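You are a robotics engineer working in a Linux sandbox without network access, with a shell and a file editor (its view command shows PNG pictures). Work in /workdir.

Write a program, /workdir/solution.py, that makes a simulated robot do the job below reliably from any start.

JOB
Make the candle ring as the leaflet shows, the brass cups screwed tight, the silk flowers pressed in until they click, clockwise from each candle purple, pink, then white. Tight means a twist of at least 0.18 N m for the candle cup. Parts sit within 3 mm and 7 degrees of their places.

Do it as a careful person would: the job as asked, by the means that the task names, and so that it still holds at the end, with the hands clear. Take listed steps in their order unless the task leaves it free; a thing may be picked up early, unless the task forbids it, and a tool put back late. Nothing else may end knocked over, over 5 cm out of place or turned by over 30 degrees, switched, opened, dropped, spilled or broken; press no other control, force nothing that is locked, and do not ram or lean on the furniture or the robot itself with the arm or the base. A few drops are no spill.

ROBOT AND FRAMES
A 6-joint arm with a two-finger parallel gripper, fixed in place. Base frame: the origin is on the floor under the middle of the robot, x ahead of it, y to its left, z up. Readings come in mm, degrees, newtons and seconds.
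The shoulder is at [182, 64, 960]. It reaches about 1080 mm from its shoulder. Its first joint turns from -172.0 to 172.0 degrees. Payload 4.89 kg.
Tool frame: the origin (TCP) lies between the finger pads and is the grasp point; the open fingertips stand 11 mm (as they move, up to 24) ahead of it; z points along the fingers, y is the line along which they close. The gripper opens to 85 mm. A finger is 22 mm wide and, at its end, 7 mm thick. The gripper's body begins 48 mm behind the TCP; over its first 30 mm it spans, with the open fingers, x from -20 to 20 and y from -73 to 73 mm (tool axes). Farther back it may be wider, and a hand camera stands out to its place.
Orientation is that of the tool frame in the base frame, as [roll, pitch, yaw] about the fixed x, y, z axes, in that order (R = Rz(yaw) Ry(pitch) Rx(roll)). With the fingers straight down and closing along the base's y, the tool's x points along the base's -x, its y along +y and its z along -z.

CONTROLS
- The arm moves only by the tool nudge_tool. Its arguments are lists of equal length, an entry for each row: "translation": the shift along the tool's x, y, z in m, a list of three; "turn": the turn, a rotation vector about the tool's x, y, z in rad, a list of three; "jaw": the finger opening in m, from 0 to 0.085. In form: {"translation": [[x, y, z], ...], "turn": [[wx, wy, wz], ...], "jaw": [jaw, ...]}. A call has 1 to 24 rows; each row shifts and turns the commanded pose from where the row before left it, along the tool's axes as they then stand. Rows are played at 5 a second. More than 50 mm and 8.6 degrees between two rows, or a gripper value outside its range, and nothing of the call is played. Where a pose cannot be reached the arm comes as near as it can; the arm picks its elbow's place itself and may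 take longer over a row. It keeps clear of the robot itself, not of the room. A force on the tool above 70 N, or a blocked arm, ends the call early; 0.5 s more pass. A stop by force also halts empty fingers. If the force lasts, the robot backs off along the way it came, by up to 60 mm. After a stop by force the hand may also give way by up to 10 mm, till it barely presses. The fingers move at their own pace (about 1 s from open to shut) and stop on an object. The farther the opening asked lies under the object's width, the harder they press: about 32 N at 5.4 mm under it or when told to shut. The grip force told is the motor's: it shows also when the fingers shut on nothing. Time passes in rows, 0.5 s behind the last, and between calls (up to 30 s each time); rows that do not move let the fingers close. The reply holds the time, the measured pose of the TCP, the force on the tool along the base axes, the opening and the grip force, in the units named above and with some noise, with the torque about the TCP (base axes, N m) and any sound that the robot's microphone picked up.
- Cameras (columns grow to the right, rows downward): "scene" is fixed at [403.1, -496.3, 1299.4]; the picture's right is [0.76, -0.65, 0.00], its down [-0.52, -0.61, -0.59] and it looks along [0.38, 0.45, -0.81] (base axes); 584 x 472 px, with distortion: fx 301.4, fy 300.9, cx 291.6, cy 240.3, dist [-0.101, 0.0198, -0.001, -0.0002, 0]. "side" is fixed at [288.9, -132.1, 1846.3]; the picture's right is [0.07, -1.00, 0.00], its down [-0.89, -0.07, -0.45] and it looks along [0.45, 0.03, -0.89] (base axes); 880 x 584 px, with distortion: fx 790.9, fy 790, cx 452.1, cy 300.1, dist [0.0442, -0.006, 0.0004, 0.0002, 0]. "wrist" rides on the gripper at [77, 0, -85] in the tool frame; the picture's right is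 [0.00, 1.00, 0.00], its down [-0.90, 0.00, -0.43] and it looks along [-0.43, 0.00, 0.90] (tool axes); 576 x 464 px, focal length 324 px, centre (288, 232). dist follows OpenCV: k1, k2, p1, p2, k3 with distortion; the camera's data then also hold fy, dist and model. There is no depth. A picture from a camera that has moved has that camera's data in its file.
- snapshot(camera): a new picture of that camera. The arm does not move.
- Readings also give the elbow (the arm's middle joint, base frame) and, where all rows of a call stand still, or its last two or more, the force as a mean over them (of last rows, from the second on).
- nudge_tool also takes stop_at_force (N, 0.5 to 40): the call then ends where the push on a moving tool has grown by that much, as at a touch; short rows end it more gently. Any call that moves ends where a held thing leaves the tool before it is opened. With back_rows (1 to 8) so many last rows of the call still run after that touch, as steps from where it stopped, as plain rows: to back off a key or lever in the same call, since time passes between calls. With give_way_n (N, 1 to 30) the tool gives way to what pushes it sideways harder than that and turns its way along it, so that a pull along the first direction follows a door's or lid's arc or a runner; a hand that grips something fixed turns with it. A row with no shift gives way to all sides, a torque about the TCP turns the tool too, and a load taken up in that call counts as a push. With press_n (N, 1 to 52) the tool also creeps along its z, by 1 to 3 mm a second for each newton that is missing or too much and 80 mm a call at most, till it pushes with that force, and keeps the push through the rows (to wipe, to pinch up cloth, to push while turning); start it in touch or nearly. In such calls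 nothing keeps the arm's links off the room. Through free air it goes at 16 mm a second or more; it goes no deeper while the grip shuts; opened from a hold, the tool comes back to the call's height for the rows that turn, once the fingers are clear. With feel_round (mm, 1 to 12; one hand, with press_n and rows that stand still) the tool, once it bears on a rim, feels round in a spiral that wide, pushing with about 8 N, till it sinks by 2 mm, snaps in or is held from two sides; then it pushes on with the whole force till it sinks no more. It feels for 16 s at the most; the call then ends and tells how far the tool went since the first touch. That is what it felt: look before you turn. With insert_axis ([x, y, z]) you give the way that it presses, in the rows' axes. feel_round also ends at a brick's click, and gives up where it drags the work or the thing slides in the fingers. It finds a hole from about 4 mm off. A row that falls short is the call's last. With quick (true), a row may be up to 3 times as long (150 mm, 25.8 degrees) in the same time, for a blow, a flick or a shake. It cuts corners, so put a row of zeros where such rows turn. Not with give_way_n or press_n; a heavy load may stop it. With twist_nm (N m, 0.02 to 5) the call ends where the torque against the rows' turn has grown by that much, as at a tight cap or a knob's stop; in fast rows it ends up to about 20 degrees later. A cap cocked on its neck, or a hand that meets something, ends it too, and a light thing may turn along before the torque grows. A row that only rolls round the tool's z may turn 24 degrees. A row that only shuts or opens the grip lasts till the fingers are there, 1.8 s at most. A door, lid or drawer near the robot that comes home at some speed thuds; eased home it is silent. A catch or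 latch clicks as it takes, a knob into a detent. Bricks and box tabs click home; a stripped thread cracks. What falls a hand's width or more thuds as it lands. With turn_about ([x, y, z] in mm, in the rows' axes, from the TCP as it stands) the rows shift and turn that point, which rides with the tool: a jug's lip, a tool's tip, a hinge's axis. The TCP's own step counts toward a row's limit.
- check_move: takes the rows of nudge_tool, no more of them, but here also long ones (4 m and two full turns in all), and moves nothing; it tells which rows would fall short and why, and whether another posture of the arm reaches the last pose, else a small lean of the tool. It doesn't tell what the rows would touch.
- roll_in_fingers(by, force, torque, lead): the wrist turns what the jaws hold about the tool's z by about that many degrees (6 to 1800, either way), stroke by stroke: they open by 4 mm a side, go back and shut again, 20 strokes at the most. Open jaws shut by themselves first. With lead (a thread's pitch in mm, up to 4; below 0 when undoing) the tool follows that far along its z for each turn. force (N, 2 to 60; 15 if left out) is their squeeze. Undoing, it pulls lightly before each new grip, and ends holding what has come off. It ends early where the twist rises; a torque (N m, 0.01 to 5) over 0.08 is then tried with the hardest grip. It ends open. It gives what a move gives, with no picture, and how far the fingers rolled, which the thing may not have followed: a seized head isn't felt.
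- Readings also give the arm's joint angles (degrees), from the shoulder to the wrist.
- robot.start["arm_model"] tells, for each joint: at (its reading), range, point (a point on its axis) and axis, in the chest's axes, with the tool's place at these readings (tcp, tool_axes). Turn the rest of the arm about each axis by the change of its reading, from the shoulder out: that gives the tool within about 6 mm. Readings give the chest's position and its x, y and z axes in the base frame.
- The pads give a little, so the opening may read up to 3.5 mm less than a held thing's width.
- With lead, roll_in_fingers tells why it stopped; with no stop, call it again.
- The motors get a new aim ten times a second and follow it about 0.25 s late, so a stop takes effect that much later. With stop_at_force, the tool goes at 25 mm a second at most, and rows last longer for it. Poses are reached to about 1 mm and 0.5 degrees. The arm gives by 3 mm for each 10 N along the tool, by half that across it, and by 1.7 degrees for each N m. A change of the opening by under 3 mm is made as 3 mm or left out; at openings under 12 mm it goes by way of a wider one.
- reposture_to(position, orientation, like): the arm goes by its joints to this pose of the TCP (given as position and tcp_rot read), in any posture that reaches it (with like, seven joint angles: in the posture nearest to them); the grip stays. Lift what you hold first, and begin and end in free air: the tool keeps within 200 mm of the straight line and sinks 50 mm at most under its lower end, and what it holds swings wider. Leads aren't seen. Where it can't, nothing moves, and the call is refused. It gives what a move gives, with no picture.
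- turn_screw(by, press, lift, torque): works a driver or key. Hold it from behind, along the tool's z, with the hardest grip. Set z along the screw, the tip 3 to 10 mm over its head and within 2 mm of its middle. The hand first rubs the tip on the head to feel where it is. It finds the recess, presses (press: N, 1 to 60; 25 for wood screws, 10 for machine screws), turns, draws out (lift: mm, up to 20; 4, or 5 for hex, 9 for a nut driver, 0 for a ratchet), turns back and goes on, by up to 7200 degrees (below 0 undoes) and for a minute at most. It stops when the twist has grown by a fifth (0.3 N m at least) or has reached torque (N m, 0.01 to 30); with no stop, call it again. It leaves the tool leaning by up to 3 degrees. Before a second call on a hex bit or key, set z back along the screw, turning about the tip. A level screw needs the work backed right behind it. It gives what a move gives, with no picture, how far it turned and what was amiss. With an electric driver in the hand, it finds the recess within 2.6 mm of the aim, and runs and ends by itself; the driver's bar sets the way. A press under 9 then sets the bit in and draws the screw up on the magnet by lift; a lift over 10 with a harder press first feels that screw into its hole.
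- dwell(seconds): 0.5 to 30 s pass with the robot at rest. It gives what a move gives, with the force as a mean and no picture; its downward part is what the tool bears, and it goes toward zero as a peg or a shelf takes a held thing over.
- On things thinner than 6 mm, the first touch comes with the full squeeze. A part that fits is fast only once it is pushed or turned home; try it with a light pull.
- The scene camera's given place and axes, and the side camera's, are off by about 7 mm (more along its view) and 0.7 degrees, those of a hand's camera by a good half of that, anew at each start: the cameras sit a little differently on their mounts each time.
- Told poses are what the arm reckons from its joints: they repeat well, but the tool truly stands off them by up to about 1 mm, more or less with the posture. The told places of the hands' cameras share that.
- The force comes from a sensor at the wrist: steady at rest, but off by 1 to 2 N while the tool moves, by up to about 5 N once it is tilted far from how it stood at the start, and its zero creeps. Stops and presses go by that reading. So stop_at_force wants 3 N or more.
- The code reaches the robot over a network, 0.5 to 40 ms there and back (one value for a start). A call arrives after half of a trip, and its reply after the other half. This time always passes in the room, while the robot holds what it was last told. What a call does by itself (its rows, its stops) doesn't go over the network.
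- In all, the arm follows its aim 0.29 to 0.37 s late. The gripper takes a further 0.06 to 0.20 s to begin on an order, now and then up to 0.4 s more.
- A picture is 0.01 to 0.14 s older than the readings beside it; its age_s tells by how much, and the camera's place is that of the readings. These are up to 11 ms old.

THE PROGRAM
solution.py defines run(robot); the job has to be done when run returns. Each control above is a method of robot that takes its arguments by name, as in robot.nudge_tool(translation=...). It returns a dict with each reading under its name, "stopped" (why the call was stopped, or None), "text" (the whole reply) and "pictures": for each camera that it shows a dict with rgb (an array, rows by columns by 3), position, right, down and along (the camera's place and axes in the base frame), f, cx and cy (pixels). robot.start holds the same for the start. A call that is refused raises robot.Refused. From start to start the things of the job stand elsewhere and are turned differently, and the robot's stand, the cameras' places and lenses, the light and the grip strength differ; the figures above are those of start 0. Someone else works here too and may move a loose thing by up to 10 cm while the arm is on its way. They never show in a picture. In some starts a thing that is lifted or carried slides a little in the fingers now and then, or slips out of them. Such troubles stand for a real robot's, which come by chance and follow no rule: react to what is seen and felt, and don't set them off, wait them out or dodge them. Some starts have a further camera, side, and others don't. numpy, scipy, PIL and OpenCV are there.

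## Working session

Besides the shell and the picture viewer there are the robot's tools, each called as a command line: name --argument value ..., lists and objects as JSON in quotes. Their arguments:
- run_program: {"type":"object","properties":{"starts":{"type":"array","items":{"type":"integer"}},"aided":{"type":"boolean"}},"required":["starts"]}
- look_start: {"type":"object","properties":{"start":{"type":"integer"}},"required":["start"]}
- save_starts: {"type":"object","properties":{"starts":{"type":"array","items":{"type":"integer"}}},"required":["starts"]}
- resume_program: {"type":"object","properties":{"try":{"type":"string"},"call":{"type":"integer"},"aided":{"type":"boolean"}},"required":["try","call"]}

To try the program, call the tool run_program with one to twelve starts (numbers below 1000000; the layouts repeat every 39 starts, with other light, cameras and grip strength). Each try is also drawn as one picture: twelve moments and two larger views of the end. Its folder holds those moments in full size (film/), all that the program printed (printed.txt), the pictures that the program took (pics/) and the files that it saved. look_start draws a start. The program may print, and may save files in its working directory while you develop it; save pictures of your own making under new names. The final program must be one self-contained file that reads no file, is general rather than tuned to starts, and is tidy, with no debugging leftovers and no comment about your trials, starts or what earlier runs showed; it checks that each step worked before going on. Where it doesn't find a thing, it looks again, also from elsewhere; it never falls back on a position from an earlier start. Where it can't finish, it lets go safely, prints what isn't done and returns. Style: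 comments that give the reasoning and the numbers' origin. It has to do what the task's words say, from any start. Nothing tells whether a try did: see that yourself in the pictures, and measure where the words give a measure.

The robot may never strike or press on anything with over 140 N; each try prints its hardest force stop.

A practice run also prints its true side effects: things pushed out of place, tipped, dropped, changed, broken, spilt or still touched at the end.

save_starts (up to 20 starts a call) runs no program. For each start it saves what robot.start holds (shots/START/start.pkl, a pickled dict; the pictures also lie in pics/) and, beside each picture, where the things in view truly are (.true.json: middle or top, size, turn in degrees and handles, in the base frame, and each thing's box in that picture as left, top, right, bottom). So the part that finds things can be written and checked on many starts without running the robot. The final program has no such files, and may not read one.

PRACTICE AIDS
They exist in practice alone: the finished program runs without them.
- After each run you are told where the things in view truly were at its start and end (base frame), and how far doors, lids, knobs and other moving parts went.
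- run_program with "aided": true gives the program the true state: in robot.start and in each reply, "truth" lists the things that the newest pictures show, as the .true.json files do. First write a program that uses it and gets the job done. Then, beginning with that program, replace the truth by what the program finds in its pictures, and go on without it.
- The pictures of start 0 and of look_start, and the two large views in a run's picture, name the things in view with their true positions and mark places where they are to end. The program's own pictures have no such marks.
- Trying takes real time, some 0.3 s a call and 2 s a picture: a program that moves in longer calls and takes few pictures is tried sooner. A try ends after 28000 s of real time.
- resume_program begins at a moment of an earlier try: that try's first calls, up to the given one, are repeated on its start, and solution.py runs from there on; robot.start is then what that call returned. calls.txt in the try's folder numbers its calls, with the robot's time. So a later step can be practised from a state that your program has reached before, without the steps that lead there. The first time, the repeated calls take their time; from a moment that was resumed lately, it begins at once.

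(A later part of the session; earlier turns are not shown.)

```bash
cd /workdir && cat src/f_job.py
```

```text
# --------------------------------------------------------------------- job

# The leaflet's steps in order: a kind of part, and how many places clockwise from a stud it goes.
STEPS = (("collar", 0), ("cup", 0), ("pink", 2), ("purple", 1), ("white", 3), ("candle", 0))


class Job:
    def __init__(self, robot):
        self.robot = robot
        self.arm = Arm(robot)
        self.planner = Planner(self.arm)
        self.camera = Camera(robot.start["pictures"]["wrist"], self.arm.p, self.arm.axes)
        self.ring = self.bench = None
        self.todo = [(kind, stud + offset) for kind, offset in STEPS for stud in (0, 4, 8)]
        self.surveys = 0
        self.held = None       # the part in the fingers, in the tool frame
        self.grasp = None
        self.plumb = UP        # the line, in the tool frame, along which its foot is well known

    # ------------------------------------------------------------- looking

    def look(self):
        arm = self.arm
        reply = self.robot.snapshot(camera="wrist")
        arm.listen(reply)
        return View(self.camera, reply["pictures"]["wrist"]["rgb"], arm.p, arm.axes, arm.width)

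    def look_at(self, target, distance, slope, obstacles, line=None, **wishes):
        line = self.camera.sight if line is None else line
        self.arm.travel(*self.planner.viewpoint(target, self.camera.place, line, distance,
                                                obstacles, slope, **wishes), obstacles)
        return self.look()

    def look_from(self, eye, axes, obstacles):
        """A picture from a camera position, or from as near to it as the arm reaches."""
        p = eye - axes @ self.camera.place
        options = p + np.arange(0, 300, 15)[:, None] * unit((self.arm.kinematics.base - p) * [1, 1, 0])
        ok = self.arm.kinematics.joints(options, np.tile(axes, (len(options), 1, 1)))[1]
        self.arm.travel(options[np.argmax(ok)], axes, obstacles)
        return self.look()

    def overview(self, obstacles):
        """Pictures along the whole bench and of the leaflet; every second round from elsewhere."""
        centre, other = self.ring.centre, self.surveys % 2
        self.surveys += 1
        row = np.array([-440, -220, 0, 220, 440]) * (1.15 if other else 1.0)
        row = row[::-1] if self.arm.p[1] > centre[1] else row
        x, z, lean = (-110, 430, -4) if other else (-230, 460, 8)
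        views = [self.look_from(centre + [x, y, z], tool_axes(0, lean), obstacles) for y in row]
        return views + [self.look_from(centre + [-130, y, 370], tool_axes(0, 32), obstacles)
                        for y in np.sign(row[-1]) * np.array([130, -130])]

    def missing(self):
        return {kind: sum(kind == wanted for wanted, _ in self.todo) for kind, _ in STEPS}

    def chart(self, views):
        """Map the bench from an overview, adding one from elsewhere if something is not found."""
        self.bench.find_leaflet(views)
        if not self.bench.survey(views, self.missing()):
            views = views + self.overview(self.bench.obstacles())
            self.bench.find_leaflet(views)
            self.bench.survey(views, self.missing())

    def survey(self):
        views = self.overview(self.bench.obstacles())
        self.ring.follow(views[2])
        self.chart(views)

    def find_ring(self):
        """Look about from high up; nothing is known yet, so the hand does not sink."""
        arm = self.arm
        below = Obstacles(arm.p[2] - 60)
        for yaw, out in ((0, 330), (0, 480), (30, 400), (-30, 400), (0, 220), (60, 400), (-60, 400)):
            eye = arm.kinematics.base + out * heading(yaw) + 340 * UP
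            view = self.look_from(eye, tool_axes(yaw, 10), below)
            self.camera.balance(view.rgb[view.clear > 0])    # most of it is bench and wall
            centre = spot_ring(view)
            if centre is not None:
                return centre
        raise Trouble("the ring was not found")

    def set_up(self):
        """Find the ring, feel the bench's height in its middle, and calibrate the camera on it."""
        arm = self.arm
        self.ring = ring = Ring(self.find_ring())
        unknown = Obstacles(ring.centre[2] + 200)    # the candles stand 135 high
        views = self.overview(unknown)
        centres = [centre for centre in map(spot_ring, views[:5]) if centre is not None]
        ring.centre = np.median(centres + [ring.centre], 0)

        shut = tip_reach(0)
        arm.travel(ring.centre + 270 * UP, FINGERS_DOWN, unknown, 0.0)
        arm.line(ring.centre + (shut + 45) * UP)
        for by, step in ((-90, 4.0), (-10, 1.0)):
            if not arm.touch(by * UP, 4, step):
                raise Trouble("the bench was not felt")
            ring.centre[2] = arm.p[2] - shut
            arm.shift(4 * UP)
        arm.shift(110 * UP)

        self.camera.balance(views[2].sample(views[2].rgb.astype(np.float32), level_grid(ring.centre, 20, 2)))
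        views = [View(self.camera, view.rgb, view.p, view.axes, view.opening) for view in views]
        bench = Bench(ring)
        bench.find_leaflet(views)
        bench.survey(views, self.missing())
        obstacles = bench.obstacles()
        close = [self.look_at(ring.centre + SOCKET_TOP * UP, distance, slope, obstacles,
                              yaws=yaw + np.arange(-30, 31, 10))
                 for yaw, distance, slope in ((0, 290, 20), (90, 250, 12), (180, 290, 15), (-90, 250, 12))]
        calibrate(self.camera, ring, close)
        self.bench = Bench(ring)
        self.chart(views)

    def inspect(self, part):
        """Measure a loose part closely from several sides."""
        bench, views = self.bench, []
        obstacles = bench.obstacles()
        distance = 240 if part.kind == "candle" else 200
        for slope in (20, 20, 20) if part.kind == "collar" else (36, 36, 30):
            unlike = [unit(part.middle - view.eye) for view in views]
            views.append(self.look_at(part.middle, distance, slope, obstacles, unlike=unlike))
            # Two pictures do if both match well, but a leaning collar may be edge-on in one.
            if len(views) > 1 + (part.kind == "collar"):
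                matches, found = bench.fit(part.kind, part.middle, views)
                if matches.min() > 0.55:
                    break
        if np.sort(matches)[-2] < SURE[part.kind] or not bench.may_lie_at(part.kind, found.middle):
            bench.duds.append(part.middle)
            raise Trouble("the %s is not where it was" % part.kind)
        bench.parts[bench.parts.index(part)] = found
        return found

    # ------------------------------------------------------------ handling

    def hold(self, held):
        self.held = held
        self.arm.load = None if held is None else held.balls()

    def carried(self):
        return self.held.carried_to(self.arm.p, self.arm.axes)

    def grip_fits(self):
        # The pads give, and a ragged head is not equally wide all round.
        return abs(self.arm.width - self.grasp.width) < (9 if self.grasp.width > 40 else 3)

    def check_grip(self):
        if not self.grip_fits():
            raise Trouble("the %s is not in the fingers as meant" % self.grasp.part.kind)

    def pick(self, part, grasp):
        arm, planner, bench = self.arm, self.planner, self.bench
        others = bench.obstacles(without=part)
        stance = planner.stance(grasp.part, part, grasp.opening, others)
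        arm.travel(stance.p - planner.BACK * stance.axes[:, 2], stance.axes, bench.obstacles(),
                   grasp.opening)
        # A last look: somebody may have moved the part meanwhile.
        matches, found = bench.recentre(part, [self.look()])
        if matches[0] < SURE[part.kind] or norm(found.foot - part.foot) > 8:
            raise Trouble("the %s is not where it was" % part.kind)
        found = part.moved((found.foot - part.foot) * (1 if part.kind == "collar" else 0.5))
        _, p, axes = planner.stance(grasp.part, found, grasp.opening, others, like=arm.axes)
        z = axes[:, 2]
        arm.settle(p - 30 * z, axes)
        if arm.touch(30 * z, 4, 5.0) and norm(arm.p - p) > 2.5:
            raise Trouble("the fingers met something on the way to the %s" % part.kind)
        arm.settle(p, axes)
        if part.kind == "collar":    # there is little to hold, so go down till the fingers touch
            arm.touch(-np.copysign(1.6, part.axis[2]) * part.axis, 3, 0.8)
        self.grasp, self.plumb = grasp, UP @ arm.axes
        arm.grip(0)
        if not self.grip_fits():
            self.let_go()
            raise Trouble("the fingers did not close on the %s" % part.kind)
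        bench.parts.remove(part)
        held = found.seen_from(arm.p, arm.axes)
        self.hold(held.moved([0, -held.middle[1], 0]))    # the fingers centre what they take
        arm.shift(planner.LIFT * UP, 10)
        self.check_grip()

    def let_go(self):
        """Open the fingers and draw them back."""
        arm = self.arm
        arm.grip(self.grasp.opening)
        self.hold(None)
        arm.shift(-self.planner.BACK * arm.axes[:, 2], 12)

    def hover(self, target, height, obstacles, like=None):
        """Bring the held part to a height over a pose; the tool's stance for that pose."""
        stance = self.planner.stance(self.held, target, self.grasp.opening, obstacles, like)
        if stance.room < -4:
            raise Trouble("no room to set the %s down" % target.kind)
        self.arm.travel(stance.p + height * UP, stance.axes, obstacles)
        self.check_grip()
        return stance

    def touch_down(self, rest):
        """Lower the held part onto the bench, allowing for its having slid in the fingers."""
        self.hover(rest, 30, self.bench.obstacles())
        felt = self.arm.touch(-48 * UP, 3, 2.0)
        self.check_grip()
        if not felt:
            raise Trouble("the bench was not felt under the %s" % rest.kind)

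    def put_down(self, rest):
        self.touch_down(rest)
        part = self.carried().settled()
        self.arm.shift(0.8 * UP)
        self.let_go()
        self.bench.parts.append(part)
        return part

    def roomiest(self, axes):
        """The resting pose for the held part, with one of the given axes, that has most room."""
        obstacles = self.bench.obstacles()
        rests = [self.held.resting(spot, axis) for axis in axes
                 for spot in self.bench.stations(obstacles, self.ring.centre)]
        if not rests:
            raise Trouble("no free spot on the bench")
        return max(rests, key=lambda rest: min(25, self.planner.stance(
            self.held, rest, self.grasp.opening, obstacles).room))

    def fetch(self, kind, number):
        """Take a part so that it can go to its place, regrasping it on the bench if need be."""
        bench, planner = self.bench, self.planner
        target = Part(kind, self.ring.place(number, SEAT[kind]))
        loose = [part for part in bench.parts if part.kind == kind]
        if not loose:
            raise Trouble("no %s was found" % kind)
        # One that has fallen on the ring goes first, for it is in the way. Else the easiest
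        # does: each one taken makes room for the others.
        strays = [part for part in loose if norm((part.middle - self.ring.centre)[:2]) < 175]
        part = max(strays or loose, key=lambda part: np.clip(
            planner.direct(part, target, bench.obstacles(part))[0], -20, 20) - norm(part.foot) / 100)
        for _ in range(6):
            part = self.inspect(part)
            others = bench.obstacles(without=part)
            room, grasp = planner.direct(part, target, others)
            if room >= planner.LEAST and (kind != "collar" or bench.bears(part)):
                return self.pick(part, grasp)
            grasp, rest = planner.regrasp(part, target, bench.stations(others, part.middle), others)
            self.pick(part, grasp)
            part = self.put_down(rest)
        raise Trouble("the %s could not be turned for its place" % kind)

    def look_into_ring(self):
        """A picture of the whole ring, with the held part before the bare bench in its middle."""
        ring, reach = self.ring, self.held.foot - self.camera.place
        view = self.look_at(ring.centre, max(290, norm(reach) + 190), 0, self.bench.obstacles(), unit(reach))
        self.check_grip()
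        if not ring.track(view, self.carried()):
            ring.follow(view, self.carried())
        return view

    def gauge(self):
        """Measure the part in the fingers; returns how far its foot was off.

        A picture gives no depth, so the foot is moved square to `plumb` as far as that
        works: its height was known when it stood on something.
        """
        held, view = self.held, self.look_into_ring()
        doubt = np.eye(3) - 0.9 * np.outer(self.plumb, self.plumb)
        ways = np.array([doubt @ way / (way @ doubt @ way)
                         for way in square_to(unit(held.foot - self.camera.place))])
        model = Silhouette(held.kind, [view])

        def pose(x):
            part = held.moved(np.zeros(3), x[2:])
            part.foot = held.foot + x[:2] @ ways
            return part.carried_to(view.p, view.axes)

        # A swing of 2 degrees has to win 20 pixels; a cup or candle swings even less.
        stiff = 5.0 if held.kind in FLOWERS else 12.0
        part = model.climb(pose, np.zeros(4), (3, 3, 6, 6), 5, lambda x: stiff * x[2:] @ x[2:])[1]
        if model.match(part)[0] < SURE[held.kind]:
            raise Trouble("the %s is not in the fingers as meant" % held.kind)
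        self.hold(part.seen_from(view.p, view.axes))
        return norm(self.held.foot - held.foot)

    def gauge_collar(self, view):
        """Measure a collar in the fingers by its hole, which shows against any ground."""
        held = self.held
        # Seen in a frame on the hub's top, the hole is a dot on a level face.
        hub = np.array([*square_to(held.axis), held.axis])
        on_hub = View(self.camera, view.rgb, -hub @ held.at(held.length - 0.5), hub, view.opening)
        dot = dark_dot(on_hub, np.zeros(3), 6)
        if dot is None:
            raise Trouble("the collar is not in the fingers as meant")
        self.hold(held.moved(dot @ hub))

    def feel_length(self):
        """Touch the bench with the part's foot, to learn how far it has slid in the fingers."""
        self.touch_down(self.roomiest([UP]))
        self.plumb = UP @ self.arm.axes
        self.hold(self.held.moved((self.bench.level - self.carried().lowest()) * self.plumb))
        self.arm.shift(self.planner.LIFT * UP)

    # ------------------------------------------------------------- fitting

    def insert(self, number, offset):
        """Lower the held part into or onto its place; true once it is in.

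        It aims farther from the camera by `offset`: along that line the foot is least well known.
        """
        arm, ring, kind = self.arm, self.ring, self.held.kind
        obstacles = self.bench.obstacles()
        travel = MOUTH[kind] - SEAT[kind]
        self.hover(ring.seated(kind, number), travel + 32, obstacles)
        view = self.look()
        if kind == "collar":
            self.gauge_collar(view)
        if not ring.track(view, self.carried()):
            return False
        seat = ring.seated(kind, number)
        seat.foot += (offset + TIP_BLUR.get(kind, 0.0)) * unit((seat.foot - view.eye) * [1, 1, 0])
        _, p, axes = self.planner.stance(self.held, seat, self.grasp.opening, obstacles, like=arm.axes)
        arm.line(p + (travel + 10) * UP, axes, 10)
        arm.settle(p + (travel + 10) * UP, axes)
        arm.zero()
        arm.clicked = False

        def sunk():
            return ring.centre[2] + MOUTH[kind] - self.carried().foot[2]

        arm.touch(-(travel + 13) * UP, 3.5, 1.5)
        self.check_grip()
        if kind in FLOWERS:
            # A peg beside its socket sinks just as deep, so only the click counts.
            if not arm.clicked:
                arm.feel_for_hole(3, 18)
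            for force in (26, 38):
                if not arm.clicked and 6 < sunk() < travel + 3:
                    arm.touch(-(4 + 0.3 * force) * UP, force, 1.0)    # the arm gives 0.3 mm a newton
            done = arm.clicked
        else:
            # A cup sinks 4 mm onto its stud before the thread begins.
            least, most = (2.2, 6.5) if kind == "cup" else (travel - 4, travel + 3)
            if sunk() < least:
                arm.feel_for_hole(4, 9)
            self.check_grip()
            done = least <= sunk() <= most
        if not done:
            arm.shift((travel + 32) * UP, 10)
        return done

    def screw_tight(self):
        """Roll the cup down its thread (1 mm pitch, four turns); false if it had to come off again."""
        arm, cup, rolled = self.arm, self.held, 0.0
        height = arm.p[2]
        self.hold(None)    # on its thread it must not be taken for a load and carried off
        while rolled < 2700:
            crept = arm.p[2] - height + min(rolled / 360, 4)
            if crept > 4:    # the open hand has worked its way up the cup
                arm.jaw = self.grasp.opening
                arm.touch(-crept * UP)
            # 0.25 N m leaves a margin over the 0.18 asked for.
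            reply = arm.take(self.robot.roll_in_fingers(by=900, force=25, torque=0.25, lead=1.0))
            rolled += max(reply["fingers rolled"], 100)
            if "rose to the torque" in (reply["stopped"] or ""):
                if rolled > 540:
                    return True
                break    # it has bound long before the thread's end, so it sits cocked
        arm.take(self.robot.roll_in_fingers(by=-min(rolled + 360, 1800), force=40, lead=-1.0))
        arm.grip(0)
        self.hold(cup)
        arm.shift(self.planner.LIFT * UP, 5)
        return False

    def in_place(self, steps):
        """Those of some fitted parts that a picture shows at their places, from one side or another."""
        obstacles, seen, sides = self.bench.obstacles(), set(), []
        for attempt in range(4):
            doubtful = [self.ring.seated(*step) for step in steps if step not in seen]
            if not doubtful:
                break
            if attempt:
                middle = np.mean([part.middle for part in doubtful], 0)
                view = self.look_at(middle, 330, 25, obstacles, unlike=sides)
                sides.append(unit(middle - view.eye))
            else:
                view = self.look()
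            seen.update(step for step in steps if view.shows_part(self.ring.seated(*step)))
        return seen

    def fit_part(self, kind, number):
        """One step of the leaflet. A cup proves itself by its torque, a flower by its click,
        a collar by sinking down its stud, and a candle by standing in a picture."""
        arm = self.arm
        self.fetch(kind, number)
        for attempt, offset in enumerate((0, 0, 0) if kind == "collar" else (0, 0, -4.5, 4.5)):
            if kind == "collar":
                if attempt:
                    self.look_into_ring()
            elif self.gauge() > 4 or attempt == 1:
                # It has slid in the fingers, or has missed once.
                self.feel_length()
                self.gauge()
            if self.insert(number, offset) and (kind != "cup" or self.screw_tight()):
                break
        else:
            raise Trouble("the %s did not go into its place" % kind)
        if kind in ("collar", "candle"):
            arm.touch(-6 * UP, 8, 1.0)
        arm.unload()
        self.let_go()
        self.ring.fitted[number].append(kind)
        if kind == "candle" and not self.in_place([(kind, number)]):
            self.ring.fitted[number].remove(kind)
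            raise Trouble("the candle did not stay in its cup")

    def recover(self):
        """Get the hand free and clear, setting down what it still holds."""
        arm = self.arm
        if self.held is None or arm.grip(0) < 4:
            self.hold(None)
            arm.shift(-30 * arm.axes[:, 2] + 15 * UP, 10)
            return
        self.grasp.width, self.grasp.opening = arm.width, arm.width + 14
        arm.shift(self.planner.LIFT * UP, 10)
        try:
            self.touch_down(self.roomiest(rest_axes(self.held.kind)))
        except Trouble:
            if self.grip_fits():
                arm.touch((self.bench.level - arm.p[2]) * UP, 3, 4.0)
        self.let_go()

    def persist(self, step, tries, prepare=None):
        """Do a step, getting clear and preparing anew each time that it has failed."""
        for attempt in range(tries):
            try:
                if attempt:
                    self.recover()
                if attempt and prepare:
                    prepare()
                return step()
            except (Trouble, self.robot.Refused) as trouble:
                print("Looking again: %s." % trouble)
        self.recover()
        raise Trouble("a step failed %d times" % tries)

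    def work(self):
        self.persist(self.set_up, 3)
        for _ in range(3):
            while self.todo:
                self.persist(lambda: self.fit_part(*self.todo[0]), 10, self.survey)
                self.todo.pop(0)
            # What is not screwed or clicked in could have been knocked out since.
            candles = [("candle", stud) for stud in (0, 4, 8)]
            self.todo = sorted(set(candles) - self.persist(lambda: self.in_place(candles), 2))
            if not self.todo:
                return
            for kind, number in self.todo:
                self.ring.fitted[number].remove(kind)


def run(robot):
    job = Job(robot)
    try:
        job.work()
    except (Trouble, robot.Refused) as trouble:
        print("Stopped: %s." % trouble)
    job.arm.shift(60 * UP)
    if job.todo:
        print("Not fitted: " + ", ".join("%s at place %d" % step for step in job.todo))
    else:
        print("The candle ring is complete.")
```

```bash
cd /workdir && cat src/a_core.py src/b_arm.py
```

```text
"""Builds the candle ring: collars, cups, pink, purple and white flowers, candles.

Everything is found with the wrist camera, which is first calibrated on the ring.
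Lengths are in mm, angles in degrees, forces in N, all in the robot's base frame.
The parts' sizes were measured from pictures and with the gripper.
"""
from collections import namedtuple
from copy import copy
from functools import cached_property
from itertools import combinations

import cv2
import numpy as np
from scipy.optimize import least_squares
from scipy.spatial.transform import Rotation

UP = np.array([0.0, 0.0, 1.0])
FINGERS_DOWN = np.diag([-1.0, 1.0, -1.0])
OPEN = 85.0

# The ring has twelve places, 30 degrees apart; every fourth one is a stud.
# Heights count from the bench top.
RING_RADIUS = 115.0
RING_HALF_WIDTH = 42.0
MOSS_TOP = 22.0
SOCKET_TOP = 38.0
STUD_TOP = 42.0
BOARD_TOP = 20.0
STAND_TOP = 32.0
PEG_LENGTH = 14.0


class Trouble(Exception):
    """A step did not work; the caller looks again and tries anew."""


# ---------------------------------------------------------------- geometry

def norm(v):
    return np.linalg.norm(v, axis=-1)


def unit(v):
    v = np.asarray(v, float)
    return v / np.maximum(norm(v), 1e-9)[..., None]


def turn(axis, degrees):
    """Rotation matrix (or matrices) about an axis."""
    return Rotation.from_rotvec(unit(axis) * np.radians(degrees)[..., None]).as_matrix()


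def heading(degrees):
    a = np.radians(degrees)
    return np.stack([np.cos(a), np.sin(a), np.zeros_like(a)], -1)


def bearing(v):
    v = np.asarray(v)
    return np.degrees(np.arctan2(v[..., 1], v[..., 0]))


def angle_between(a, b):
    return np.degrees(np.arccos(np.clip(np.sum(unit(a) * unit(b), -1), -1, 1)))


def wrap(degrees, period=360.0):
    return (degrees + period / 2) % period - period / 2


def tool_axes(yaw, lean=0.0):
    """Fingers closing level and leaning towards the heading `yaw`.

    A positive lean puts the camera on the low side, a negative one on the high side.
    """
    yaw, lean = np.broadcast_arrays(np.asarray(yaw, float), np.asarray(lean, float))
    return turn(UP, yaw) @ turn([0, 1, 0], -lean) @ FINGERS_DOWN


def square_to(axis):
    """Two unit vectors square to an axis and to each other."""
    first = unit(np.cross(axis, UP if abs(axis[2]) < 0.9 else [1.0, 0, 0]))
    return first, np.cross(axis, first)


def tip_reach(opening):
    """How far the fingertips stand ahead of the TCP: 11 mm open, 24.3 shut (57 mm links)."""
    return 11.0 + 0.957 * (np.sqrt(57.15 ** 2 - (opening / 2 - 4.9) ** 2) - 43.04)


# -------------------------------------------------------------- kinematics

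class Kinematics:
    """Closed-form model of the six-joint arm, elbow up, for many poses at once."""

    def __init__(self, start):
        model = start["arm_model"]
        point, axis = np.array(model["point"]), np.array(model["axis"])
        self.base = np.array(start["chest position"]) + [point[0, 0], point[0, 1], point[1, 2]]
        self.upper = norm(np.cross(point[3] - point[1], axis[1]))
        self.fore = norm(np.cross(point[4] - point[3], axis[1]))
        self.side = (point[6] - point[0]) @ axis[1]
        self.link = norm(np.cross(point[6] - point[5], axis[6]))
        self.hand = (np.array(model["tcp"]) - point[5]) @ axis[6]
        # Stay off the joints' ends, the stretched elbow, the wrist's singular poses,
        # and the folds at which the robot takes the hand to meet the arm.
        limits = np.array(model["range"])[[0, 1, 3, 4, 5, 6]] + [5.0, -5.0]
        limits[2] = 10.0, 150.0
        limits[3] = 15.0, 255.0
        limits[4] = 22.0, 145.0
        self.low, self.high = limits.T

    def joints(self, p, axes):
        """Joint angles for tool poses, and whether the arm can take them."""
        z = axes[..., 2]
        wrist = p - self.hand * z - self.base
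        swing = bearing(wrist) - np.degrees(
            np.arcsin(self.side / np.maximum(norm(wrist[..., :2]), self.side)))
        out, across = heading(swing), heading(swing + 90)
        link = unit(np.cross(z, across))
        end = wrist - self.link * link
        r, h = np.sum(end * out, -1), end[..., 2]
        cosine = (r * r + h * h - self.upper ** 2 - self.fore ** 2) / (2 * self.upper * self.fore)
        elbow = np.arccos(np.clip(cosine, -1, 1))
        shoulder = np.arctan2(r, h) - np.arctan2(self.fore * np.sin(elbow),
                                                 self.upper + self.fore * np.cos(elbow))
        pitch = shoulder + elbow + np.pi / 2 - np.arctan2(np.sum(link * out, -1), link[..., 2])
        roll = np.arctan2(np.sum(np.cross(link, -axes[..., 0]) * z, -1),
                          np.sum(link * -axes[..., 0], -1))
        q = np.stack([swing, np.degrees(shoulder), np.degrees(elbow), np.degrees(pitch),
                      angle_between(z, across), np.degrees(roll)], -1)
        return q, np.all((q >= self.low) & (q <= self.high), -1)

    def chain(self, q):
        """TCP, tool axes and the links' corner points for joint angles."""
        out, across = heading(q[..., 0]), heading(q[..., 0] + 90)

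        def in_plane(degrees):
            a = np.radians(degrees)[..., None]
            return np.sin(a) * out + np.cos(a) * UP

        elbow = self.base + self.upper * in_plane(q[..., 1])
        end = elbow + self.fore * in_plane(q[..., 1] + q[..., 2])
        link = in_plane(q[..., 1] + q[..., 2] - q[..., 3] + 90)
        corner = end + self.side * across
        wrist = corner + self.link * link
        bend, roll = np.radians(q[..., 4:5]), np.radians(q[..., 5:6])
        z = np.cos(bend) * across + np.sin(bend) * np.cross(across, link)
        x = -(np.cos(roll) * link + np.sin(roll) * np.cross(z, link))
        axes = np.stack([x, np.cross(z, x), z], -1)
        return wrist + self.hand * z, axes, (elbow, end, corner, wrist)

    def link_balls(self, q):
        """Centres and radii of balls that cover the forearm and the wrist housings."""
        elbow, end, corner, wrist = self.chain(q)[2]
        centres = [elbow + (end - elbow) * t for t in (0.3, 0.5, 0.65, 0.8, 0.9)]
        centres += [end + (corner - end) * t for t in (-0.2, 0.1, 0.4, 0.7, 1.0)]
        centres += [corner + (wrist - corner) * t for t in (-0.25, 0.35, 0.7, 1.0)]
        # The forearm's end is the thickest: it reaches some 63 mm past the joint's axis.
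        return np.stack(centres, -2), np.array([52.0] * 4 + [58, 62, 68, 62] + [54] * 6)


def hand_balls(opening):
    """Balls (x, y, z, radius in the tool frame) that cover gripper, camera and flange."""
    half, tip = opening / 2, tip_reach(opening)
    finger = [(8, half + 3.5, tip - 3, 3.6), (3, half + 3.5, tip - 3, 3.6),
              (7, half + 5, tip - 11, 5), (5, half + 7, tip - 21, 7.5),
              (4, half + 9, tip - 33, 10), (5, half + 12, tip - 47, 13),
              (3, half + 14, tip - 60, 17), (0, 42 + half / 4, -62, 21),
              (0, 42, -80, 22), (0, 18, -70, 22)]
    balls = [(sx * x, sy * y, z, r) for x, y, z, r in finger
             for sy in (1, -1) for sx in ((1, -1) if x else (1,))]
    balls += [(0, 0, z, 42) for z in (-112, -140, -170, -200, -235, -265)]
    balls += [(82, y, -98, 22) for y in (-6, 6)] + [(55, 0, -108, 20)]
    balls += [(-52, 0, z, 22) for z in (-92, -118)]
    return np.array(balls, float)


# ---------------------------------------------------------------- obstacles

class Obstacles:
    """What the arm has to keep clear of: the bench and simple shapes standing on it."""

    def __init__(self, bench):
        self.bench = bench
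        self.front = 0.0    # the least x known to lie over the bench
        self.posts = []     # x, y, radius, top, radius of the circle it is swept round
        self.blocks = []    # centre, yaw, half sizes, top
        self.solids = []    # convex solids, as rows of outward normal and offset

    def gaps(self, centres, radii):
        """Distance of each ball from the nearest shape; the bench itself is left out."""
        gap = np.full(centres.shape[:-1], 500.0)
        x, y, z = np.moveaxis(centres, -1, 0)
        for px, py, radius, top, sweep in self.posts:
            out = np.abs(np.hypot(x - px, y - py) - sweep) - radius
            gap = np.minimum(gap, self._corner(out, z - top))
        for centre, yaw, half, top in self.blocks:
            local = np.abs((centres - centre) @ turn(UP, yaw))[..., :2] - half
            out = self._corner(local[..., 0], local[..., 1])
            gap = np.minimum(gap, self._corner(out, z - top))
        for faces in self.solids:
            gap = np.minimum(gap, np.max(centres @ faces[:, :3].T - faces[:, 3], -1))
        return gap - radii

    @staticmethod
    def _corner(a, b):
        return np.hypot(np.maximum(a, 0), np.maximum(b, 0)) + np.minimum(np.maximum(a, b), 0)

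    def room(self, kinematics, q, opening, load=None):
        """Least clearance of arm, hand and load for joint angles.

        The fingertips are placed to a millimetre and have to work close to things,
        so their clearance counts threefold, and over the bare bench tenfold.
        """
        p, axes, _ = kinematics.chain(q)
        balls = hand_balls(opening)
        weight = np.where(balls[:, 3] <= 10, 3.0, np.where(balls[:, 3] <= 17, 2.0, 1.0))
        if load is not None:
            balls, weight = np.vstack([balls, load]), np.r_[weight, np.ones(len(load))]
        centres = p[..., None, :] + balls[:, :3] @ np.swapaxes(axes, -1, -2)
        links, radii = kinematics.link_balls(q)
        centres, radii = np.concatenate([centres, links], -2), np.r_[balls[:, 3], radii]
        weight = np.r_[weight, np.ones(links.shape[-2])]
        over_bench = (centres[..., 2] - radii - self.bench) * np.where(weight == 3, 10.0, weight)
        column = norm(centres[..., :2] - kinematics.base[:2]) - radii - 110.0
        column[..., len(balls):len(balls) + 3] = 500.0
        return np.minimum(np.minimum(self.gaps(centres, radii) * weight, over_bench), column).min(-1)


# ------------------------------------------------------------------ motion

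class Arm:
    """Moves the tool, turning poses in the base frame into the robot's rows."""

    ROW_SHIFT, ROW_TURN, ROWS = 42.0, 7.5, 24    # just inside the limits of a call

    def __init__(self, robot):
        self.robot = robot
        self.kinematics = Kinematics(robot.start)
        self.jaw = OPEN
        self.load = None    # balls in the tool frame that cover the held part
        self.clicked = False
        self.tare = 0.0
        self.take(robot.start)

    def take(self, reply):
        self.reply = reply
        self.p = np.array(reply["position"], float)
        self.axes = Rotation.from_euler("xyz", reply["tcp_rot"], degrees=True).as_matrix()
        self.q = np.array(reply["joint angles"], float)[[0, 1, 3, 4, 5, 6]]
        self.width = reply["width"]
        self.force = np.array(reply.get("mean force", reply["ft_force"]), float)
        self.listen(reply)
        return reply

    def listen(self, reply):
        heard = "".join(line for line in reply["text"].splitlines() if line.startswith("heard"))
        self.clicked |= "snap" in heard or "click" in heard

    def zero(self):
        """Note the force reading in free air; it creeps, and depends on the tool's tilt."""
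        self.tare = self.force[2]

    @property
    def push(self):
        """How hard the tool presses down."""
        return self.force[2] - self.tare

    def play(self, points, frames, **options):
        """One call through the given poses, reckoned from the measured pose."""
        p, axes, shifts, turns = self.p, self.axes, [], []
        for point, frame in zip(points, frames):
            shifts.append((axes.T @ (point - p) / 1000).tolist())
            turns.append(Rotation.from_matrix(axes.T @ frame).as_rotvec().tolist())
            p, axes = point, frame
        return self.take(self.robot.nudge_tool(translation=shifts, turn=turns,
                                               jaw=[self.jaw / 1000] * len(shifts), **options))

    def stay(self, rows=1, **options):
        return self.play([self.p] * rows, [self.axes] * rows, **options)

    def grip(self, opening):
        self.jaw = float(np.clip(opening, 0, OPEN))
        self.stay(2)
        return self.width

    def shift(self, by, step=ROW_SHIFT, rest=0, **options):
        """A straight move by a vector. Being relative, it is safe to use under load."""
        rows = min(self.ROWS - rest, max(1, int(np.ceil(norm(by) / step))))
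        points = [self.p + np.asarray(by) * min(k, rows) / rows for k in range(1, rows + rest + 1)]
        return self.play(points, [self.axes] * len(points), **options)

    def line(self, p, axes=None, step=ROW_SHIFT, **options):
        """A short straight move to a pose, with a last row at rest to let the arm settle."""
        swing = Rotation.from_matrix(self.axes.T @ (self.axes if axes is None else axes)).as_rotvec()
        rows = max(norm(p - self.p) / step, np.degrees(norm(swing)) / self.ROW_TURN)
        rows = int(np.clip(np.ceil(rows), 1, self.ROWS - 1))
        part = np.minimum(np.arange(1, rows + 2) / rows, 1)[:, None]
        frames = self.axes @ Rotation.from_rotvec(part * swing).as_matrix()
        return self.play(self.p + part * (p - self.p), frames, **options)

    def settle(self, p, axes, within=0.45):
        """Trim the pose in free air; the joints stick by about half a millimetre."""
        for _ in range(4):
            askew = np.degrees(Rotation.from_matrix(self.axes.T @ axes).magnitude())
            if norm(self.p - p) < within and askew < 0.35:
                return
            if self.line(p, axes)["stopped"]:
                raise Trouble("the arm met something")
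        if norm(self.p - p) > 3:
            raise Trouble("the arm did not get to its pose")

    def touch(self, by, force=3.0, step=2.0):
        """Move slowly by a vector; true if the tool met something on the way."""
        return bool(self.shift(by, step, stop_at_force=force)["stopped"])

    def feel_for_hole(self, radius, force):
        """Let the robot feel round for a hole straight below, and press the part into it."""
        self.stay(2, press_n=force, feel_round=radius, insert_axis=(-UP @ self.axes).tolist())

    def unload(self):
        """Rise till the tool barely presses; the arm gives by some 0.25 mm a newton."""
        for _ in range(3):
            if self.push > 3:
                self.shift(0.2 * self.push * UP, rest=1)

    def _raised(self, q, height):
        """Joint angles for the same tool axes at a height, drawn in if that is out of reach."""
        p, axes, _ = self.kinematics.chain(q)
        inward = unit((self.kinematics.base - p) * [1, 1, 0])
        options = p + max(height - p[2], 0) * UP + np.arange(0, 200, 15)[:, None] * inward
        angles, ok = self.kinematics.joints(options, np.tile(axes, (len(options), 1, 1)))
        return angles[np.argmax(ok)] if ok.any() else q

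    def _straightened(self, corners):
        """More corners, which keep the TCP near straight lines while the wrist swings round."""
        share, path = np.linspace(0, 1, 9)[1:, None], [corners[0]]
        for a, b in zip(corners, corners[1:]):
            between = a + share * (b - a)
            start, (points, frames, _) = self.kinematics.chain(a)[0], self.kinematics.chain(between)
            angles, ok = self.kinematics.joints(start + share * (points[-1] - start), frames)
            ok &= np.abs(angles - between).max(1) < 45
            path += list(np.where(ok[:, None], angles, between))
        return path

    @staticmethod
    def _trace(corners):
        """Joint angles at most 1.5 degrees apart along a path with the given corners."""
        legs = [np.linspace(a, b, 2 + int(np.abs(b - a).max() / 1.5))[1:]
                for a, b in zip(corners, corners[1:])]
        return np.vstack([corners[0]] + legs)

    def route(self, goal, obstacles):
        """The lowest path by the joints that keeps 30 mm of room, or as much as its ends have."""
        ends = obstacles.room(self.kinematics, np.array([self.q, goal]), self.width, self.load)
        midway = self.kinematics.base + 480 * heading((self.q[0] + goal[0]) / 2 + 16) + 80 * UP
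        if self.load is not None:    # what slips out must not fall to the floor
            midway[0] = max(midway[0], obstacles.front + 70)
        ready = self.kinematics.joints(midway, FINGERS_DOWN)[0]
        ready[5] = (self.q[5] + goal[5]) / 2
        paths = [[self.q, goal]]
        for via in ([], [ready]):
            paths += [[self.q, self._raised(self.q, obstacles.bench + h), *via,
                       self._raised(goal, obstacles.bench + h), goal]
                      for h in (100, 130, 170, 220, 280, 350)]
        if self.load is not None:    # the lower a part is carried, the less it bounces if it slips
            paths = [self._straightened(corners) for corners in paths[:5]] + paths
        best, best_spare = None, -np.inf
        for corners in paths:
            trace = self._trace(corners)
            gone = np.r_[0, np.cumsum(norm(np.diff(self.kinematics.chain(trace)[0], axis=0))
                                      + 2 * norm(np.diff(trace[:, 3:], axis=0)))]
            wanted = np.minimum(30, np.minimum(ends[0] - 4 + gone / 6,
                                               ends[1] - 4 + (gone[-1] - gone) / 6))
            room = obstacles.room(self.kinematics, trace, self.width, self.load)
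            spare = (room - wanted).min()
            if spare >= 0:
                return trace
            if spare > best_spare and room.min() > min(3, ends.min() - 4):
                best, best_spare = trace, spare
        if best is None:
            raise Trouble("no free way for the arm")
        return best

    def travel(self, p, axes, obstacles, opening=OPEN):
        """Go to a pose round the obstacles, starting and ending gently.

        Empty fingers end at the given opening. They close before the move or open
        after it, so that the hand has one shape all the way.
        """
        goal, ok = self.kinematics.joints(np.asarray(p, float), axes)
        if not ok:
            raise Trouble("a pose is out of reach")
        if self.load is None and opening < self.jaw and self.grip(opening) > opening + 4:
            self.grip(OPEN)
            raise Trouble("something is between the fingers")
        trace = self.route(goal, obstacles)
        points, frames, _ = self.kinematics.chain(trace)
        swings = Rotation.from_matrix(np.swapaxes(frames[:-1], 1, 2) @ frames[1:]).magnitude()
        effort = np.maximum(norm(np.diff(points, axis=0)) / self.ROW_SHIFT,
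                            np.degrees(swings) / self.ROW_TURN)
        if self.load is not None:    # at half speed, what slips out is not flung along the bench
            effort *= 2
        effort = np.r_[0, np.cumsum(effort + 1e-6)]
        rows = int(np.ceil(effort[-1])) + 1
        marks = np.minimum((np.arange(1, rows + 2) - 0.5) / (rows - 0.5 + 1e-6), 1) * effort[-1]
        path = np.stack([np.interp(marks, effort, joint) for joint in trace.T], -1)
        points, frames, _ = self.kinematics.chain(path)
        points[-1], frames[-1] = p, axes
        for part in np.array_split(np.arange(len(path)), int(np.ceil(len(path) / self.ROWS))):
            reply = self.play(points[part], frames[part])
            if reply["stopped"] or norm(self.p - points[part[-1]]) > 15:
                raise Trouble("a move was cut short: %s" % reply["stopped"])
        if self.load is None and opening > self.jaw:
            self.grip(opening)
```

```bash
cd /workdir && cat src/c_plan.py
```

```text
# ------------------------------------------------------------------- parts

# Every part is round about its axis, and made of convex pieces: each a material
# and a list of (height over the foot, radius).
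STEM = [("stem", [(0, 1.5), (1.5, 3), (14, 3)]), ("stem", [(14, 6.2), (17, 6.2)])]
PIECES = {
    "collar": [("hub", [(0, 11), (12, 11)]), ("leaf", [(4, 34), (7, 34)])],
    "cup": [("brass", [(0, 10), (12, 10)]), ("brass", [(12, 12.5), (14, 14), (36, 14)])],
    "candle": [("wax", [(0, 9.5), (4, 10.5), (108, 10.5), (120, 3)])],
    "pink": STEM + [("stem", [(17, 3), (26, 3.5)]),
                    ("pink", [(28, 11), (36, 20), (44, 26), (52, 21), (61, 10)])],
    "purple": STEM + [("stem", [(17, 6), (25, 8.5)]),
                      ("purple", [(25, 7), (29, 21), (33, 24), (38, 18), (40, 10)])],
    "white": STEM + [("stem", [(17, 6), (27, 6.8), (37, 6.8)]),
                     ("white", [(35, 8), (37, 23), (47, 24), (59, 18), (69, 4)])],
}
OUTLINES = {kind: np.array(sorted(point for _, piece in pieces for point in piece), float)
            for kind, pieces in PIECES.items()}
FLOWERS = ("pink", "purple", "white")
# Height of a flower head's widest ring, where the fingers take it.
HEAD = {"pink": 42.0, "purple": 29.0, "white": 43.0}
HEAD_WIDTH = 52.5
# Height at which fingers 22 mm wide can take a flower's stem and stay under its head.
STALK = {"pink": 14.0, "purple": 12.0, "white": 17.0}
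# A peg's tip blurs into the background, so a low view puts it this much too far off.
TIP_BLUR = {"pink": 0.6, "purple": 2.0, "white": 0.7}
WICK = 7.0
# Where a part's foot first meets its place, and where it ends, over the bench.
MOUTH = {"collar": STUD_TOP, "cup": STUD_TOP, "candle": 70.0, **dict.fromkeys(FLOWERS, SOCKET_TOP)}
SEAT = {"collar": MOSS_TOP, "cup": 34.0, "candle": 48.0,
        **dict.fromkeys(FLOWERS, SOCKET_TOP - PEG_LENGTH)}
# How far a part reaches down into its wooden holder.
SUNK = {"candle": STAND_TOP - 8.0, **dict.fromkeys(FLOWERS, PEG_LENGTH)}
# The tilts, other than upright, at which a part can come to rest; a flower lies on its peg
# and the rim of its head, on the side of its head, or on its top.
REST_TILTS = {"cup": (90, 180), "candle": (90,), "pink": (62, 130, 165), "purple": (54, 172),
              "white": (58, 105, 142)}
# Let go on its edge at this tilt, a collar falls upright and a flat-headed flower onto its peg.
ON_EDGE = 72.0
# The heights and the radius of the patches of colour that give a loose part away.
PATCHES = {"collar": [((6,), 30), ((28,), 30)], "cup": [((15,), 15)], "candle": [((55, 80, 105), 12), ((10,), 12)],
           "pink": [((45,), 24)], "purple": [((32,), 22)], "white": [((55,), 22), ((25,), 22)]}

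# The least share of a part that a picture has to match: about half of the usual.
SURE = {"collar": 0.38, "cup": 0.25, "candle": 0.25, "pink": 0.25, "purple": 0.25, "white": 0.25}


class Part:
    """A part's kind and pose: the middle of its foot, and the axis from there to its top."""

    def __init__(self, kind, foot, axis=UP):
        self.kind, self.foot, self.axis = kind, np.array(foot, float), unit(axis)
        self.outline = OUTLINES[kind]
        self.length = self.outline[:, 0].max()
        self.gap = None    # between two leaves of a collar that lies upside down

    def at(self, height):
        return self.foot + np.multiply.outer(height, self.axis)

    def spots(self, points):
        """Where points are that are given in the part's own frame, z along its axis."""
        return self.foot + points @ np.array([*square_to(self.axis), self.axis])

    @property
    def middle(self):
        return self.at(HEAD.get(self.kind, self.length / 2))

    @property
    def colour(self):
        return PIECES[self.kind][-1][0]

    @property
    def tilt(self):
        return angle_between(self.axis, UP)

    def lowest(self):
        height, radius = self.outline.T
        return np.min(self.at(height)[:, 2] - radius * np.sin(np.radians(self.tilt)))

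    def resting(self, spot, axis):
        """This part with the given axis, its middle over `spot`, just touching that level."""
        part = Part(self.kind, [0, 0, 0], axis)
        part.foot = np.asarray(spot) - np.r_[part.middle[:2], part.lowest()]
        return part

    def flipped(self):
        return Part(self.kind, self.at(self.length), -self.axis)

    def settled(self):
        """How this part ends up when it is let go."""
        if self.kind in FLOWERS:
            tilt = min((0, *REST_TILTS[self.kind]), key=lambda tilt: abs(tilt - self.tilt))
            return self.resting(np.r_[self.middle[:2], self.lowest()], tilted(tilt, bearing(self.axis)))
        if self.kind != "collar":
            return self
        way = np.copysign(1, self.axis[2])
        fallen = self.middle - 34 * (way - self.axis[2]) * unit(self.axis * [1, 1, 0])
        return self.resting(np.r_[fallen[:2], self.lowest()], way * UP)

    def rolled(self):
        """Where a flower that has been laid down comes to lie if it rolls on over its head."""
        yaw = bearing(self.axis)
        spot = self.middle + 18 * heading(yaw)
        return self.resting(np.r_[spot[:2], self.lowest()], tilted(self.tilt + 47, yaw))

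    def posts(self):
        """Upright cylinders that cover the part."""
        lean = np.sin(np.radians(self.tilt))
        height, radius = self.outline.T
        if lean < 0.2:
            widest = HEAD_WIDTH / 2 if self.kind in FLOWERS else radius.max()
            rim = self.at(height[radius > 0.85 * radius.max()])[:, 2].max() + 2
            core = min(widest, 11 if self.kind in ("collar", "candle") else 18)
            top = self.at(height)[:, 2].max() + WICK * (self.kind == "candle")
            return [(*self.middle[:2], widest, rim, 0), (*self.middle[:2], core, top, 0)]
        return [(*ball[:2], ball[3], ball[2] + ball[3], 0) for ball in self.balls()]

    def balls(self):
        """Balls along the axis that cover the part."""
        height, radius = self.outline.T
        steps = np.linspace(4, self.length - 8, max(2, int(self.length / 14)))
        sizes = [np.interp(np.linspace(s - 5, s + 5, 5), height, radius).max() for s in steps]
        return np.c_[self.at(steps), np.maximum(sizes, 5)]

    def moved(self, shift, swing=(0.0, 0.0)):
        """This part shifted, and turned about its middle by two angles square to its axis."""
        axis = unit(self.axis + np.radians(swing) @ np.array(square_to(self.axis)))
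        height = (self.middle - self.foot) @ self.axis
        return Part(self.kind, self.middle + shift - height * axis, axis)

    def seen_from(self, p, axes):
        """This part in the frame of a tool pose."""
        return Part(self.kind, (self.foot - p) @ axes, self.axis @ axes)

    def carried_to(self, p, axes):
        """Where this part, given in the tool frame, is at a tool pose."""
        return Part(self.kind, p + axes @ self.foot, axes @ self.axis)


def shells(kind, grow):
    """The material of each piece of a part, and points on its surface in the part's frame."""
    circle = heading(np.arange(0, 360, 22.5))
    for material, piece in PIECES[kind]:
        height, radius = np.array(piece, float).T
        height[[0, -1]] += -grow, grow
        points = (radius + grow)[:, None, None] * 1.01 * circle + height[:, None, None] * UP
        yield material, points.reshape(-1, 3)


def tilted(tilt, yaw):
    return np.sin(np.radians(tilt)) * heading(yaw) + np.cos(np.radians(tilt)) * UP


class Grasp:
    """A way to hold a part: the fingers close square to its axis, at a height over its foot.

    `slant` is the angle from the fingers' direction to the part's foot, positive towards
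    the camera. The fingertips reach `depth` past the axis, which lies `aside` of their
    middle. An `endwise` grasp closes along the axis. `part` is the part in the tool frame.
    A grasp with the fingers' corners alone is less sure; its `risk` counts against its room.
    """

    def __init__(self, kind, height, width, slant, depth, gap, aside=0.0, endwise=False):
        self.width, self.opening, self.risk = width, width + gap, abs(aside) / 2
        axis = heading(slant) if endwise else -tilted(slant, 0.0)
        self.part = Part(kind, [aside, 0, tip_reach(width) - depth] - height * axis, axis)


def both_ways(slants):
    return [sign * slant for slant in slants for sign in ((1, -1) if slant % 180 else (1,))]


def hub_grasp(slant):
    """A collar's hub stands 4 mm over the leaves; leaning fingers take it with their lowest corners."""
    aside = np.interp(abs(slant), (0, 14, 45), (0, 7, 10))
    height = 8.6 + (11 - aside) * np.sin(np.radians(abs(slant)))
    return Grasp("collar", height, 22, slant, 0, 12, aside=aside * np.sign(slant))


def final_grasps(kind):
    """Grasps that bring a part to its place, the best first."""
    if kind in FLOWERS:
        # At a slant, so that the camera sees the peg under the head.
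        return [Grasp(kind, HEAD[kind], HEAD_WIDTH, slant, 11, 15) for slant in (30, 36, 42, 48, 54, 24)]
    if kind == "candle":
        return [Grasp(kind, 98, 21, slant, 8, 18) for slant in both_ways((0, 15, 30, 42, 54))]
    if kind == "cup":
        # Straight, since the wrist has to screw it on.
        return [Grasp(kind, 26, 28, 0, 10, 14)]
    return [hub_grasp(slant) for slant in both_ways((0, 7, 14, 21, 28))]


def side_grasps(kind, tight=False):
    """Grasps for moving or turning a part on the bench.

    Tight ones are for a part in a corner: less deep, with less play, and also off centre.
    """
    def across(height, width, slants, depth, gap, asides=(0, 7, -7)):
        if tight:
            return [Grasp(kind, height, width, slant, depth - 3 - 2 * (depth > 6), 8.5, aside)
                    for slant in both_ways(slants) for aside in asides]
        return [Grasp(kind, height, width, slant, depth, gap) for slant in both_ways(slants)]

    if kind == "cup":
        return (across(24, 28, range(0, 181, 6), 5, 12)
                + [Grasp(kind, 18, 36, slant, 5, 14, endwise=True) for slant in (90, -90)])
    if kind == "collar":
        # Upside down, its hub is flush with the leaves: only the fingers' corners reach it,
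        # through two gaps. Upright fingers nest between the leaves' tips, 65 mm apart.
        return ([hub_grasp(slant) for slant in both_ways(range(0, 46, 9))]
                + [Grasp(kind, 2.4, 22, 180 + slant, 0, 12, aside=9.5 * np.sign(slant))
                   for slant in both_ways((45, 54))]
                + [Grasp(kind, 8.4, 65, 180, 0, 20)])
    if kind == "candle":
        return [grasp for height in ((16, 34, 52, 70, 94) if tight else (70,))
                for grasp in across(height, 21, range(30, 151, 10), 5, 14, (0,))]
    # The stem is easier to get at than a head that rests on the bench. Fingers that come
    # along it have to go deeper to reach the shoulder over the peg.
    return (across(HEAD[kind], HEAD_WIDTH, range(0, 181, 10), 8, 15)
            + across(STALK[kind], 13, range(84, 151, 6), 5, 18, (0,))
            + across(STALK[kind] + 4, 13, (160, 170, 180), 5, 18, (0,)))


def rest_axes(kind):
    """The ways in which a part can be set down on the bench."""
    if kind in FLOWERS:
        standing, tilts = [], REST_TILTS[kind] + (ON_EDGE,) * (kind != "white")
    else:
        standing, tilts = ([UP, -UP], [ON_EDGE]) if kind == "collar" else ([UP], [90])
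    return standing + [tilted(tilt, yaw) for tilt in tilts for yaw in range(0, 360, 30)]


# ---------------------------------------------------------------- planning

Stance = namedtuple("Stance", "room p axes")    # a tool pose and its clearance


class Planner:
    """Chooses grasps, places and viewpoints by reach and clearance."""

    SPINS = np.arange(0, 360, 7.5)
    BACK = 45.0      # the hand comes in from this far back along its fingers
    LIFT = 35.0      # and takes a part straight up by this much
    ENOUGH = 14.0    # more clearance than this earns little
    LEAST = 1.0

    def __init__(self, arm):
        self.arm, self.kinematics = arm, arm.kinematics

    def rate(self, p, axes, opening, obstacles):
        """Least clearance at poses, on the way in to them and on the way up; -inf out of reach."""
        rating = np.full(len(p), -np.inf)
        z = axes[..., 2]
        stops = np.stack([p, p - z * self.BACK / 2, p - z * self.BACK, p + self.LIFT * UP], 1)
        q, ok = self.kinematics.joints(stops, np.repeat(axes[:, None], 4, 1))
        ok = ok.all(1) & (np.ptp(q[..., 5], axis=1) < 90) & (z[:, 2] < -0.4)
        if ok.any():
            rating[ok] = obstacles.room(self.kinematics, q[ok], opening).min(1)
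        return rating

    def stance(self, held, part, opening, obstacles, like=None):
        """The best tool pose that has a held part (tool frame) at a part's pose.

        Only the turn about the part's axis is free; with `like` it is the one nearest
        to those tool axes. Where a part has gaps, the fingers close along them.
        """
        own, target = (np.column_stack([*square_to(x.axis), x.axis]) for x in (held, part))
        axes = turn(part.axis, self.SPINS) @ target @ own.T
        if like is not None:
            alike = np.einsum("nij,ij->n", axes, like).argmax()
            axes = turn(part.axis, np.arange(-4, 4.1, 0.25)) @ axes[alike]
            axes = axes[[np.einsum("nij,ij->n", axes, like).argmax()]]
        elif part.gap is not None:
            off = np.arctan2(np.cross(axes[0, :, 1], part.gap) @ part.axis, axes[0, :, 1] @ part.gap)
            axes = turn(part.axis, np.degrees(off) + np.arange(0, 360, 60)) @ axes[0]
        p = part.foot - axes @ held.foot
        room = self.rate(p, axes, opening, obstacles)
        # Among roomy poses prefer level fingers, an upright hand and little wrist travel.
        roll = self.kinematics.joints(p, axes)[0][:, 5]
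        merit = (np.minimum(room, self.ENOUGH) + 0.1 * np.minimum(room, 40)
                 - 8 * np.abs(axes[:, 2, 1]) - 2 * axes[:, 2, 2]
                 - 0.004 * np.abs(roll - self.arm.q[5]))
        k = np.argmax(merit)
        return Stance(room[k], p[k], axes[k])

    def direct(self, part, target, obstacles):
        """(clearance, grasp) of the best grasp that takes a part and brings it to its place."""
        best = (-np.inf, None)
        for grasp in final_grasps(part.kind):
            room = self.stance(grasp.part, part, grasp.opening, obstacles).room
            if room > best[0]:
                room = min(room, self.stance(grasp.part, target, grasp.opening, obstacles).room)
            # A grasp farther down the list has to be clearly roomier.
            if room > best[0] + 2 or room >= self.LEAST > best[0]:
                best = (room, grasp)
            if best[0] >= self.ENOUGH / 2:
                break
        return best

    def regrasp(self, part, target, stations, obstacles):
        """(grasp, resting pose) from which a part can go to its place, or else gets nearer to that."""
        grasps = side_grasps(part.kind)
        rests = [part.resting(spot, axis) for spot in stations for axis in rest_axes(part.kind)]

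        def room(grasp, pose):
            return self.stance(grasp.part, pose, grasp.opening, obstacles).room

        def usable(pairs):
            return sorted((pair for pair in pairs if pair[0] >= self.LEAST), key=lambda pair: -pair[0])

        def best_move(takes, goals):
            best, best_merit = None, -np.inf
            for onward, rest in goals:
                for take, grasp in takes:
                    if min(onward, self.ENOUGH) + 2 * min(take, self.ENOUGH) <= best_merit + 1:
                        break
                    put = self.stance(grasp.part, rest, grasp.opening, obstacles)
                    merit = (min(onward, self.ENOUGH) + 2 * min(take, put.room, self.ENOUGH)
                             - 20 * abs(put.axes[2, 1]) - grasp.risk)
                    if put.room >= self.LEAST and merit > best_merit:
                        best, best_merit = (grasp, rest), merit
            return best

        def promise(rest):
            """The room for going on from a rest; it counts less if the part may roll out of it."""
            onward = min(self.direct(rest.settled(), target, obstacles)[0], self.ENOUGH)
            if onward > self.LEAST and part.kind in FLOWERS:
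                if rest.tilt > 90:
                    return self.LEAST
                if part.kind == "white" and self.direct(rest.rolled(), target, obstacles)[0] < 3:
                    return self.LEAST + onward / 2
            return onward

        def stepping_stones():
            """The rests from which one more move leads to one of the best goals."""
            seconds = usable((max(room(grasp, rest) for _, rest in goals[:6]), grasp) for grasp in grasps)
            return usable((max([min(put, room(grasp, rest.settled())) for put, grasp in seconds], default=0),
                           rest) for rest in rests)

        goals, stones = usable((promise(rest), rest) for rest in rests), None
        for choice in (grasps, side_grasps(part.kind, tight=True)):
            takes = usable((room(grasp, part), grasp) for grasp in choice)
            move = best_move(takes, goals)
            if move is None and takes and goals:
                stones = stepping_stones() if stones is None else stones
                move = best_move(takes, stones)
            if move is not None:
                return move
        raise Trouble("no room to take the %s" % part.kind)

    def viewpoint(self, target, eye, line, distance, obstacles, slope, yaws=None, unlike=()):
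        """A tool pose whose camera, at `eye`, has a target along `line` (both in the tool frame).

        It looks down at about `slope` from the vertical, past the obstacles, and from
        another side than the directions in `unlike`.
        """
        yaws = np.arange(0, 360, 15) if yaws is None else yaws
        yaw, lean, far = (grid.ravel() for grid in np.meshgrid(
            yaws, np.arange(-55, 46, 5), distance * np.array([1, 1.25, 1.6])))
        axes = tool_axes(yaw, lean)
        sight = axes @ line
        p = target - axes @ eye - far[:, None] * sight
        q, ok = self.kinematics.joints(p, axes)
        ok &= np.abs(angle_between(sight, -UP) - slope) < 26
        if not ok.any():
            raise Trouble("no viewpoint within reach")
        p, axes, sight, q, far = p[ok], axes[ok], sight[ok], q[ok], far[ok]
        if self.arm.load is None:    # the fingers may close there next, so nothing may be between them
            room = np.min([obstacles.room(self.kinematics, q, width) for width in (OPEN, 45, 10)], 0)
        else:
            room = obstacles.room(self.kinematics, q, self.arm.width, self.arm.load)
        beam = target - np.arange(25, 150, 12)[:, None] * sight[:, None]
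        merit = (5 * np.minimum(room, 25) + 1.5 * np.minimum(obstacles.gaps(beam, 0).min(1), 25)
                 - np.abs(angle_between(sight, -UP) - slope) - 50 * far / distance
                 - 0.06 * np.abs(q - self.arm.q).max(1))
        for other in unlike:
            merit += 1.5 * np.minimum(angle_between(sight, other), 50)
        k = np.argmax(merit)
        if room[k] < 10:
            raise Trouble("no free viewpoint")
        return p[k], axes[k]
```

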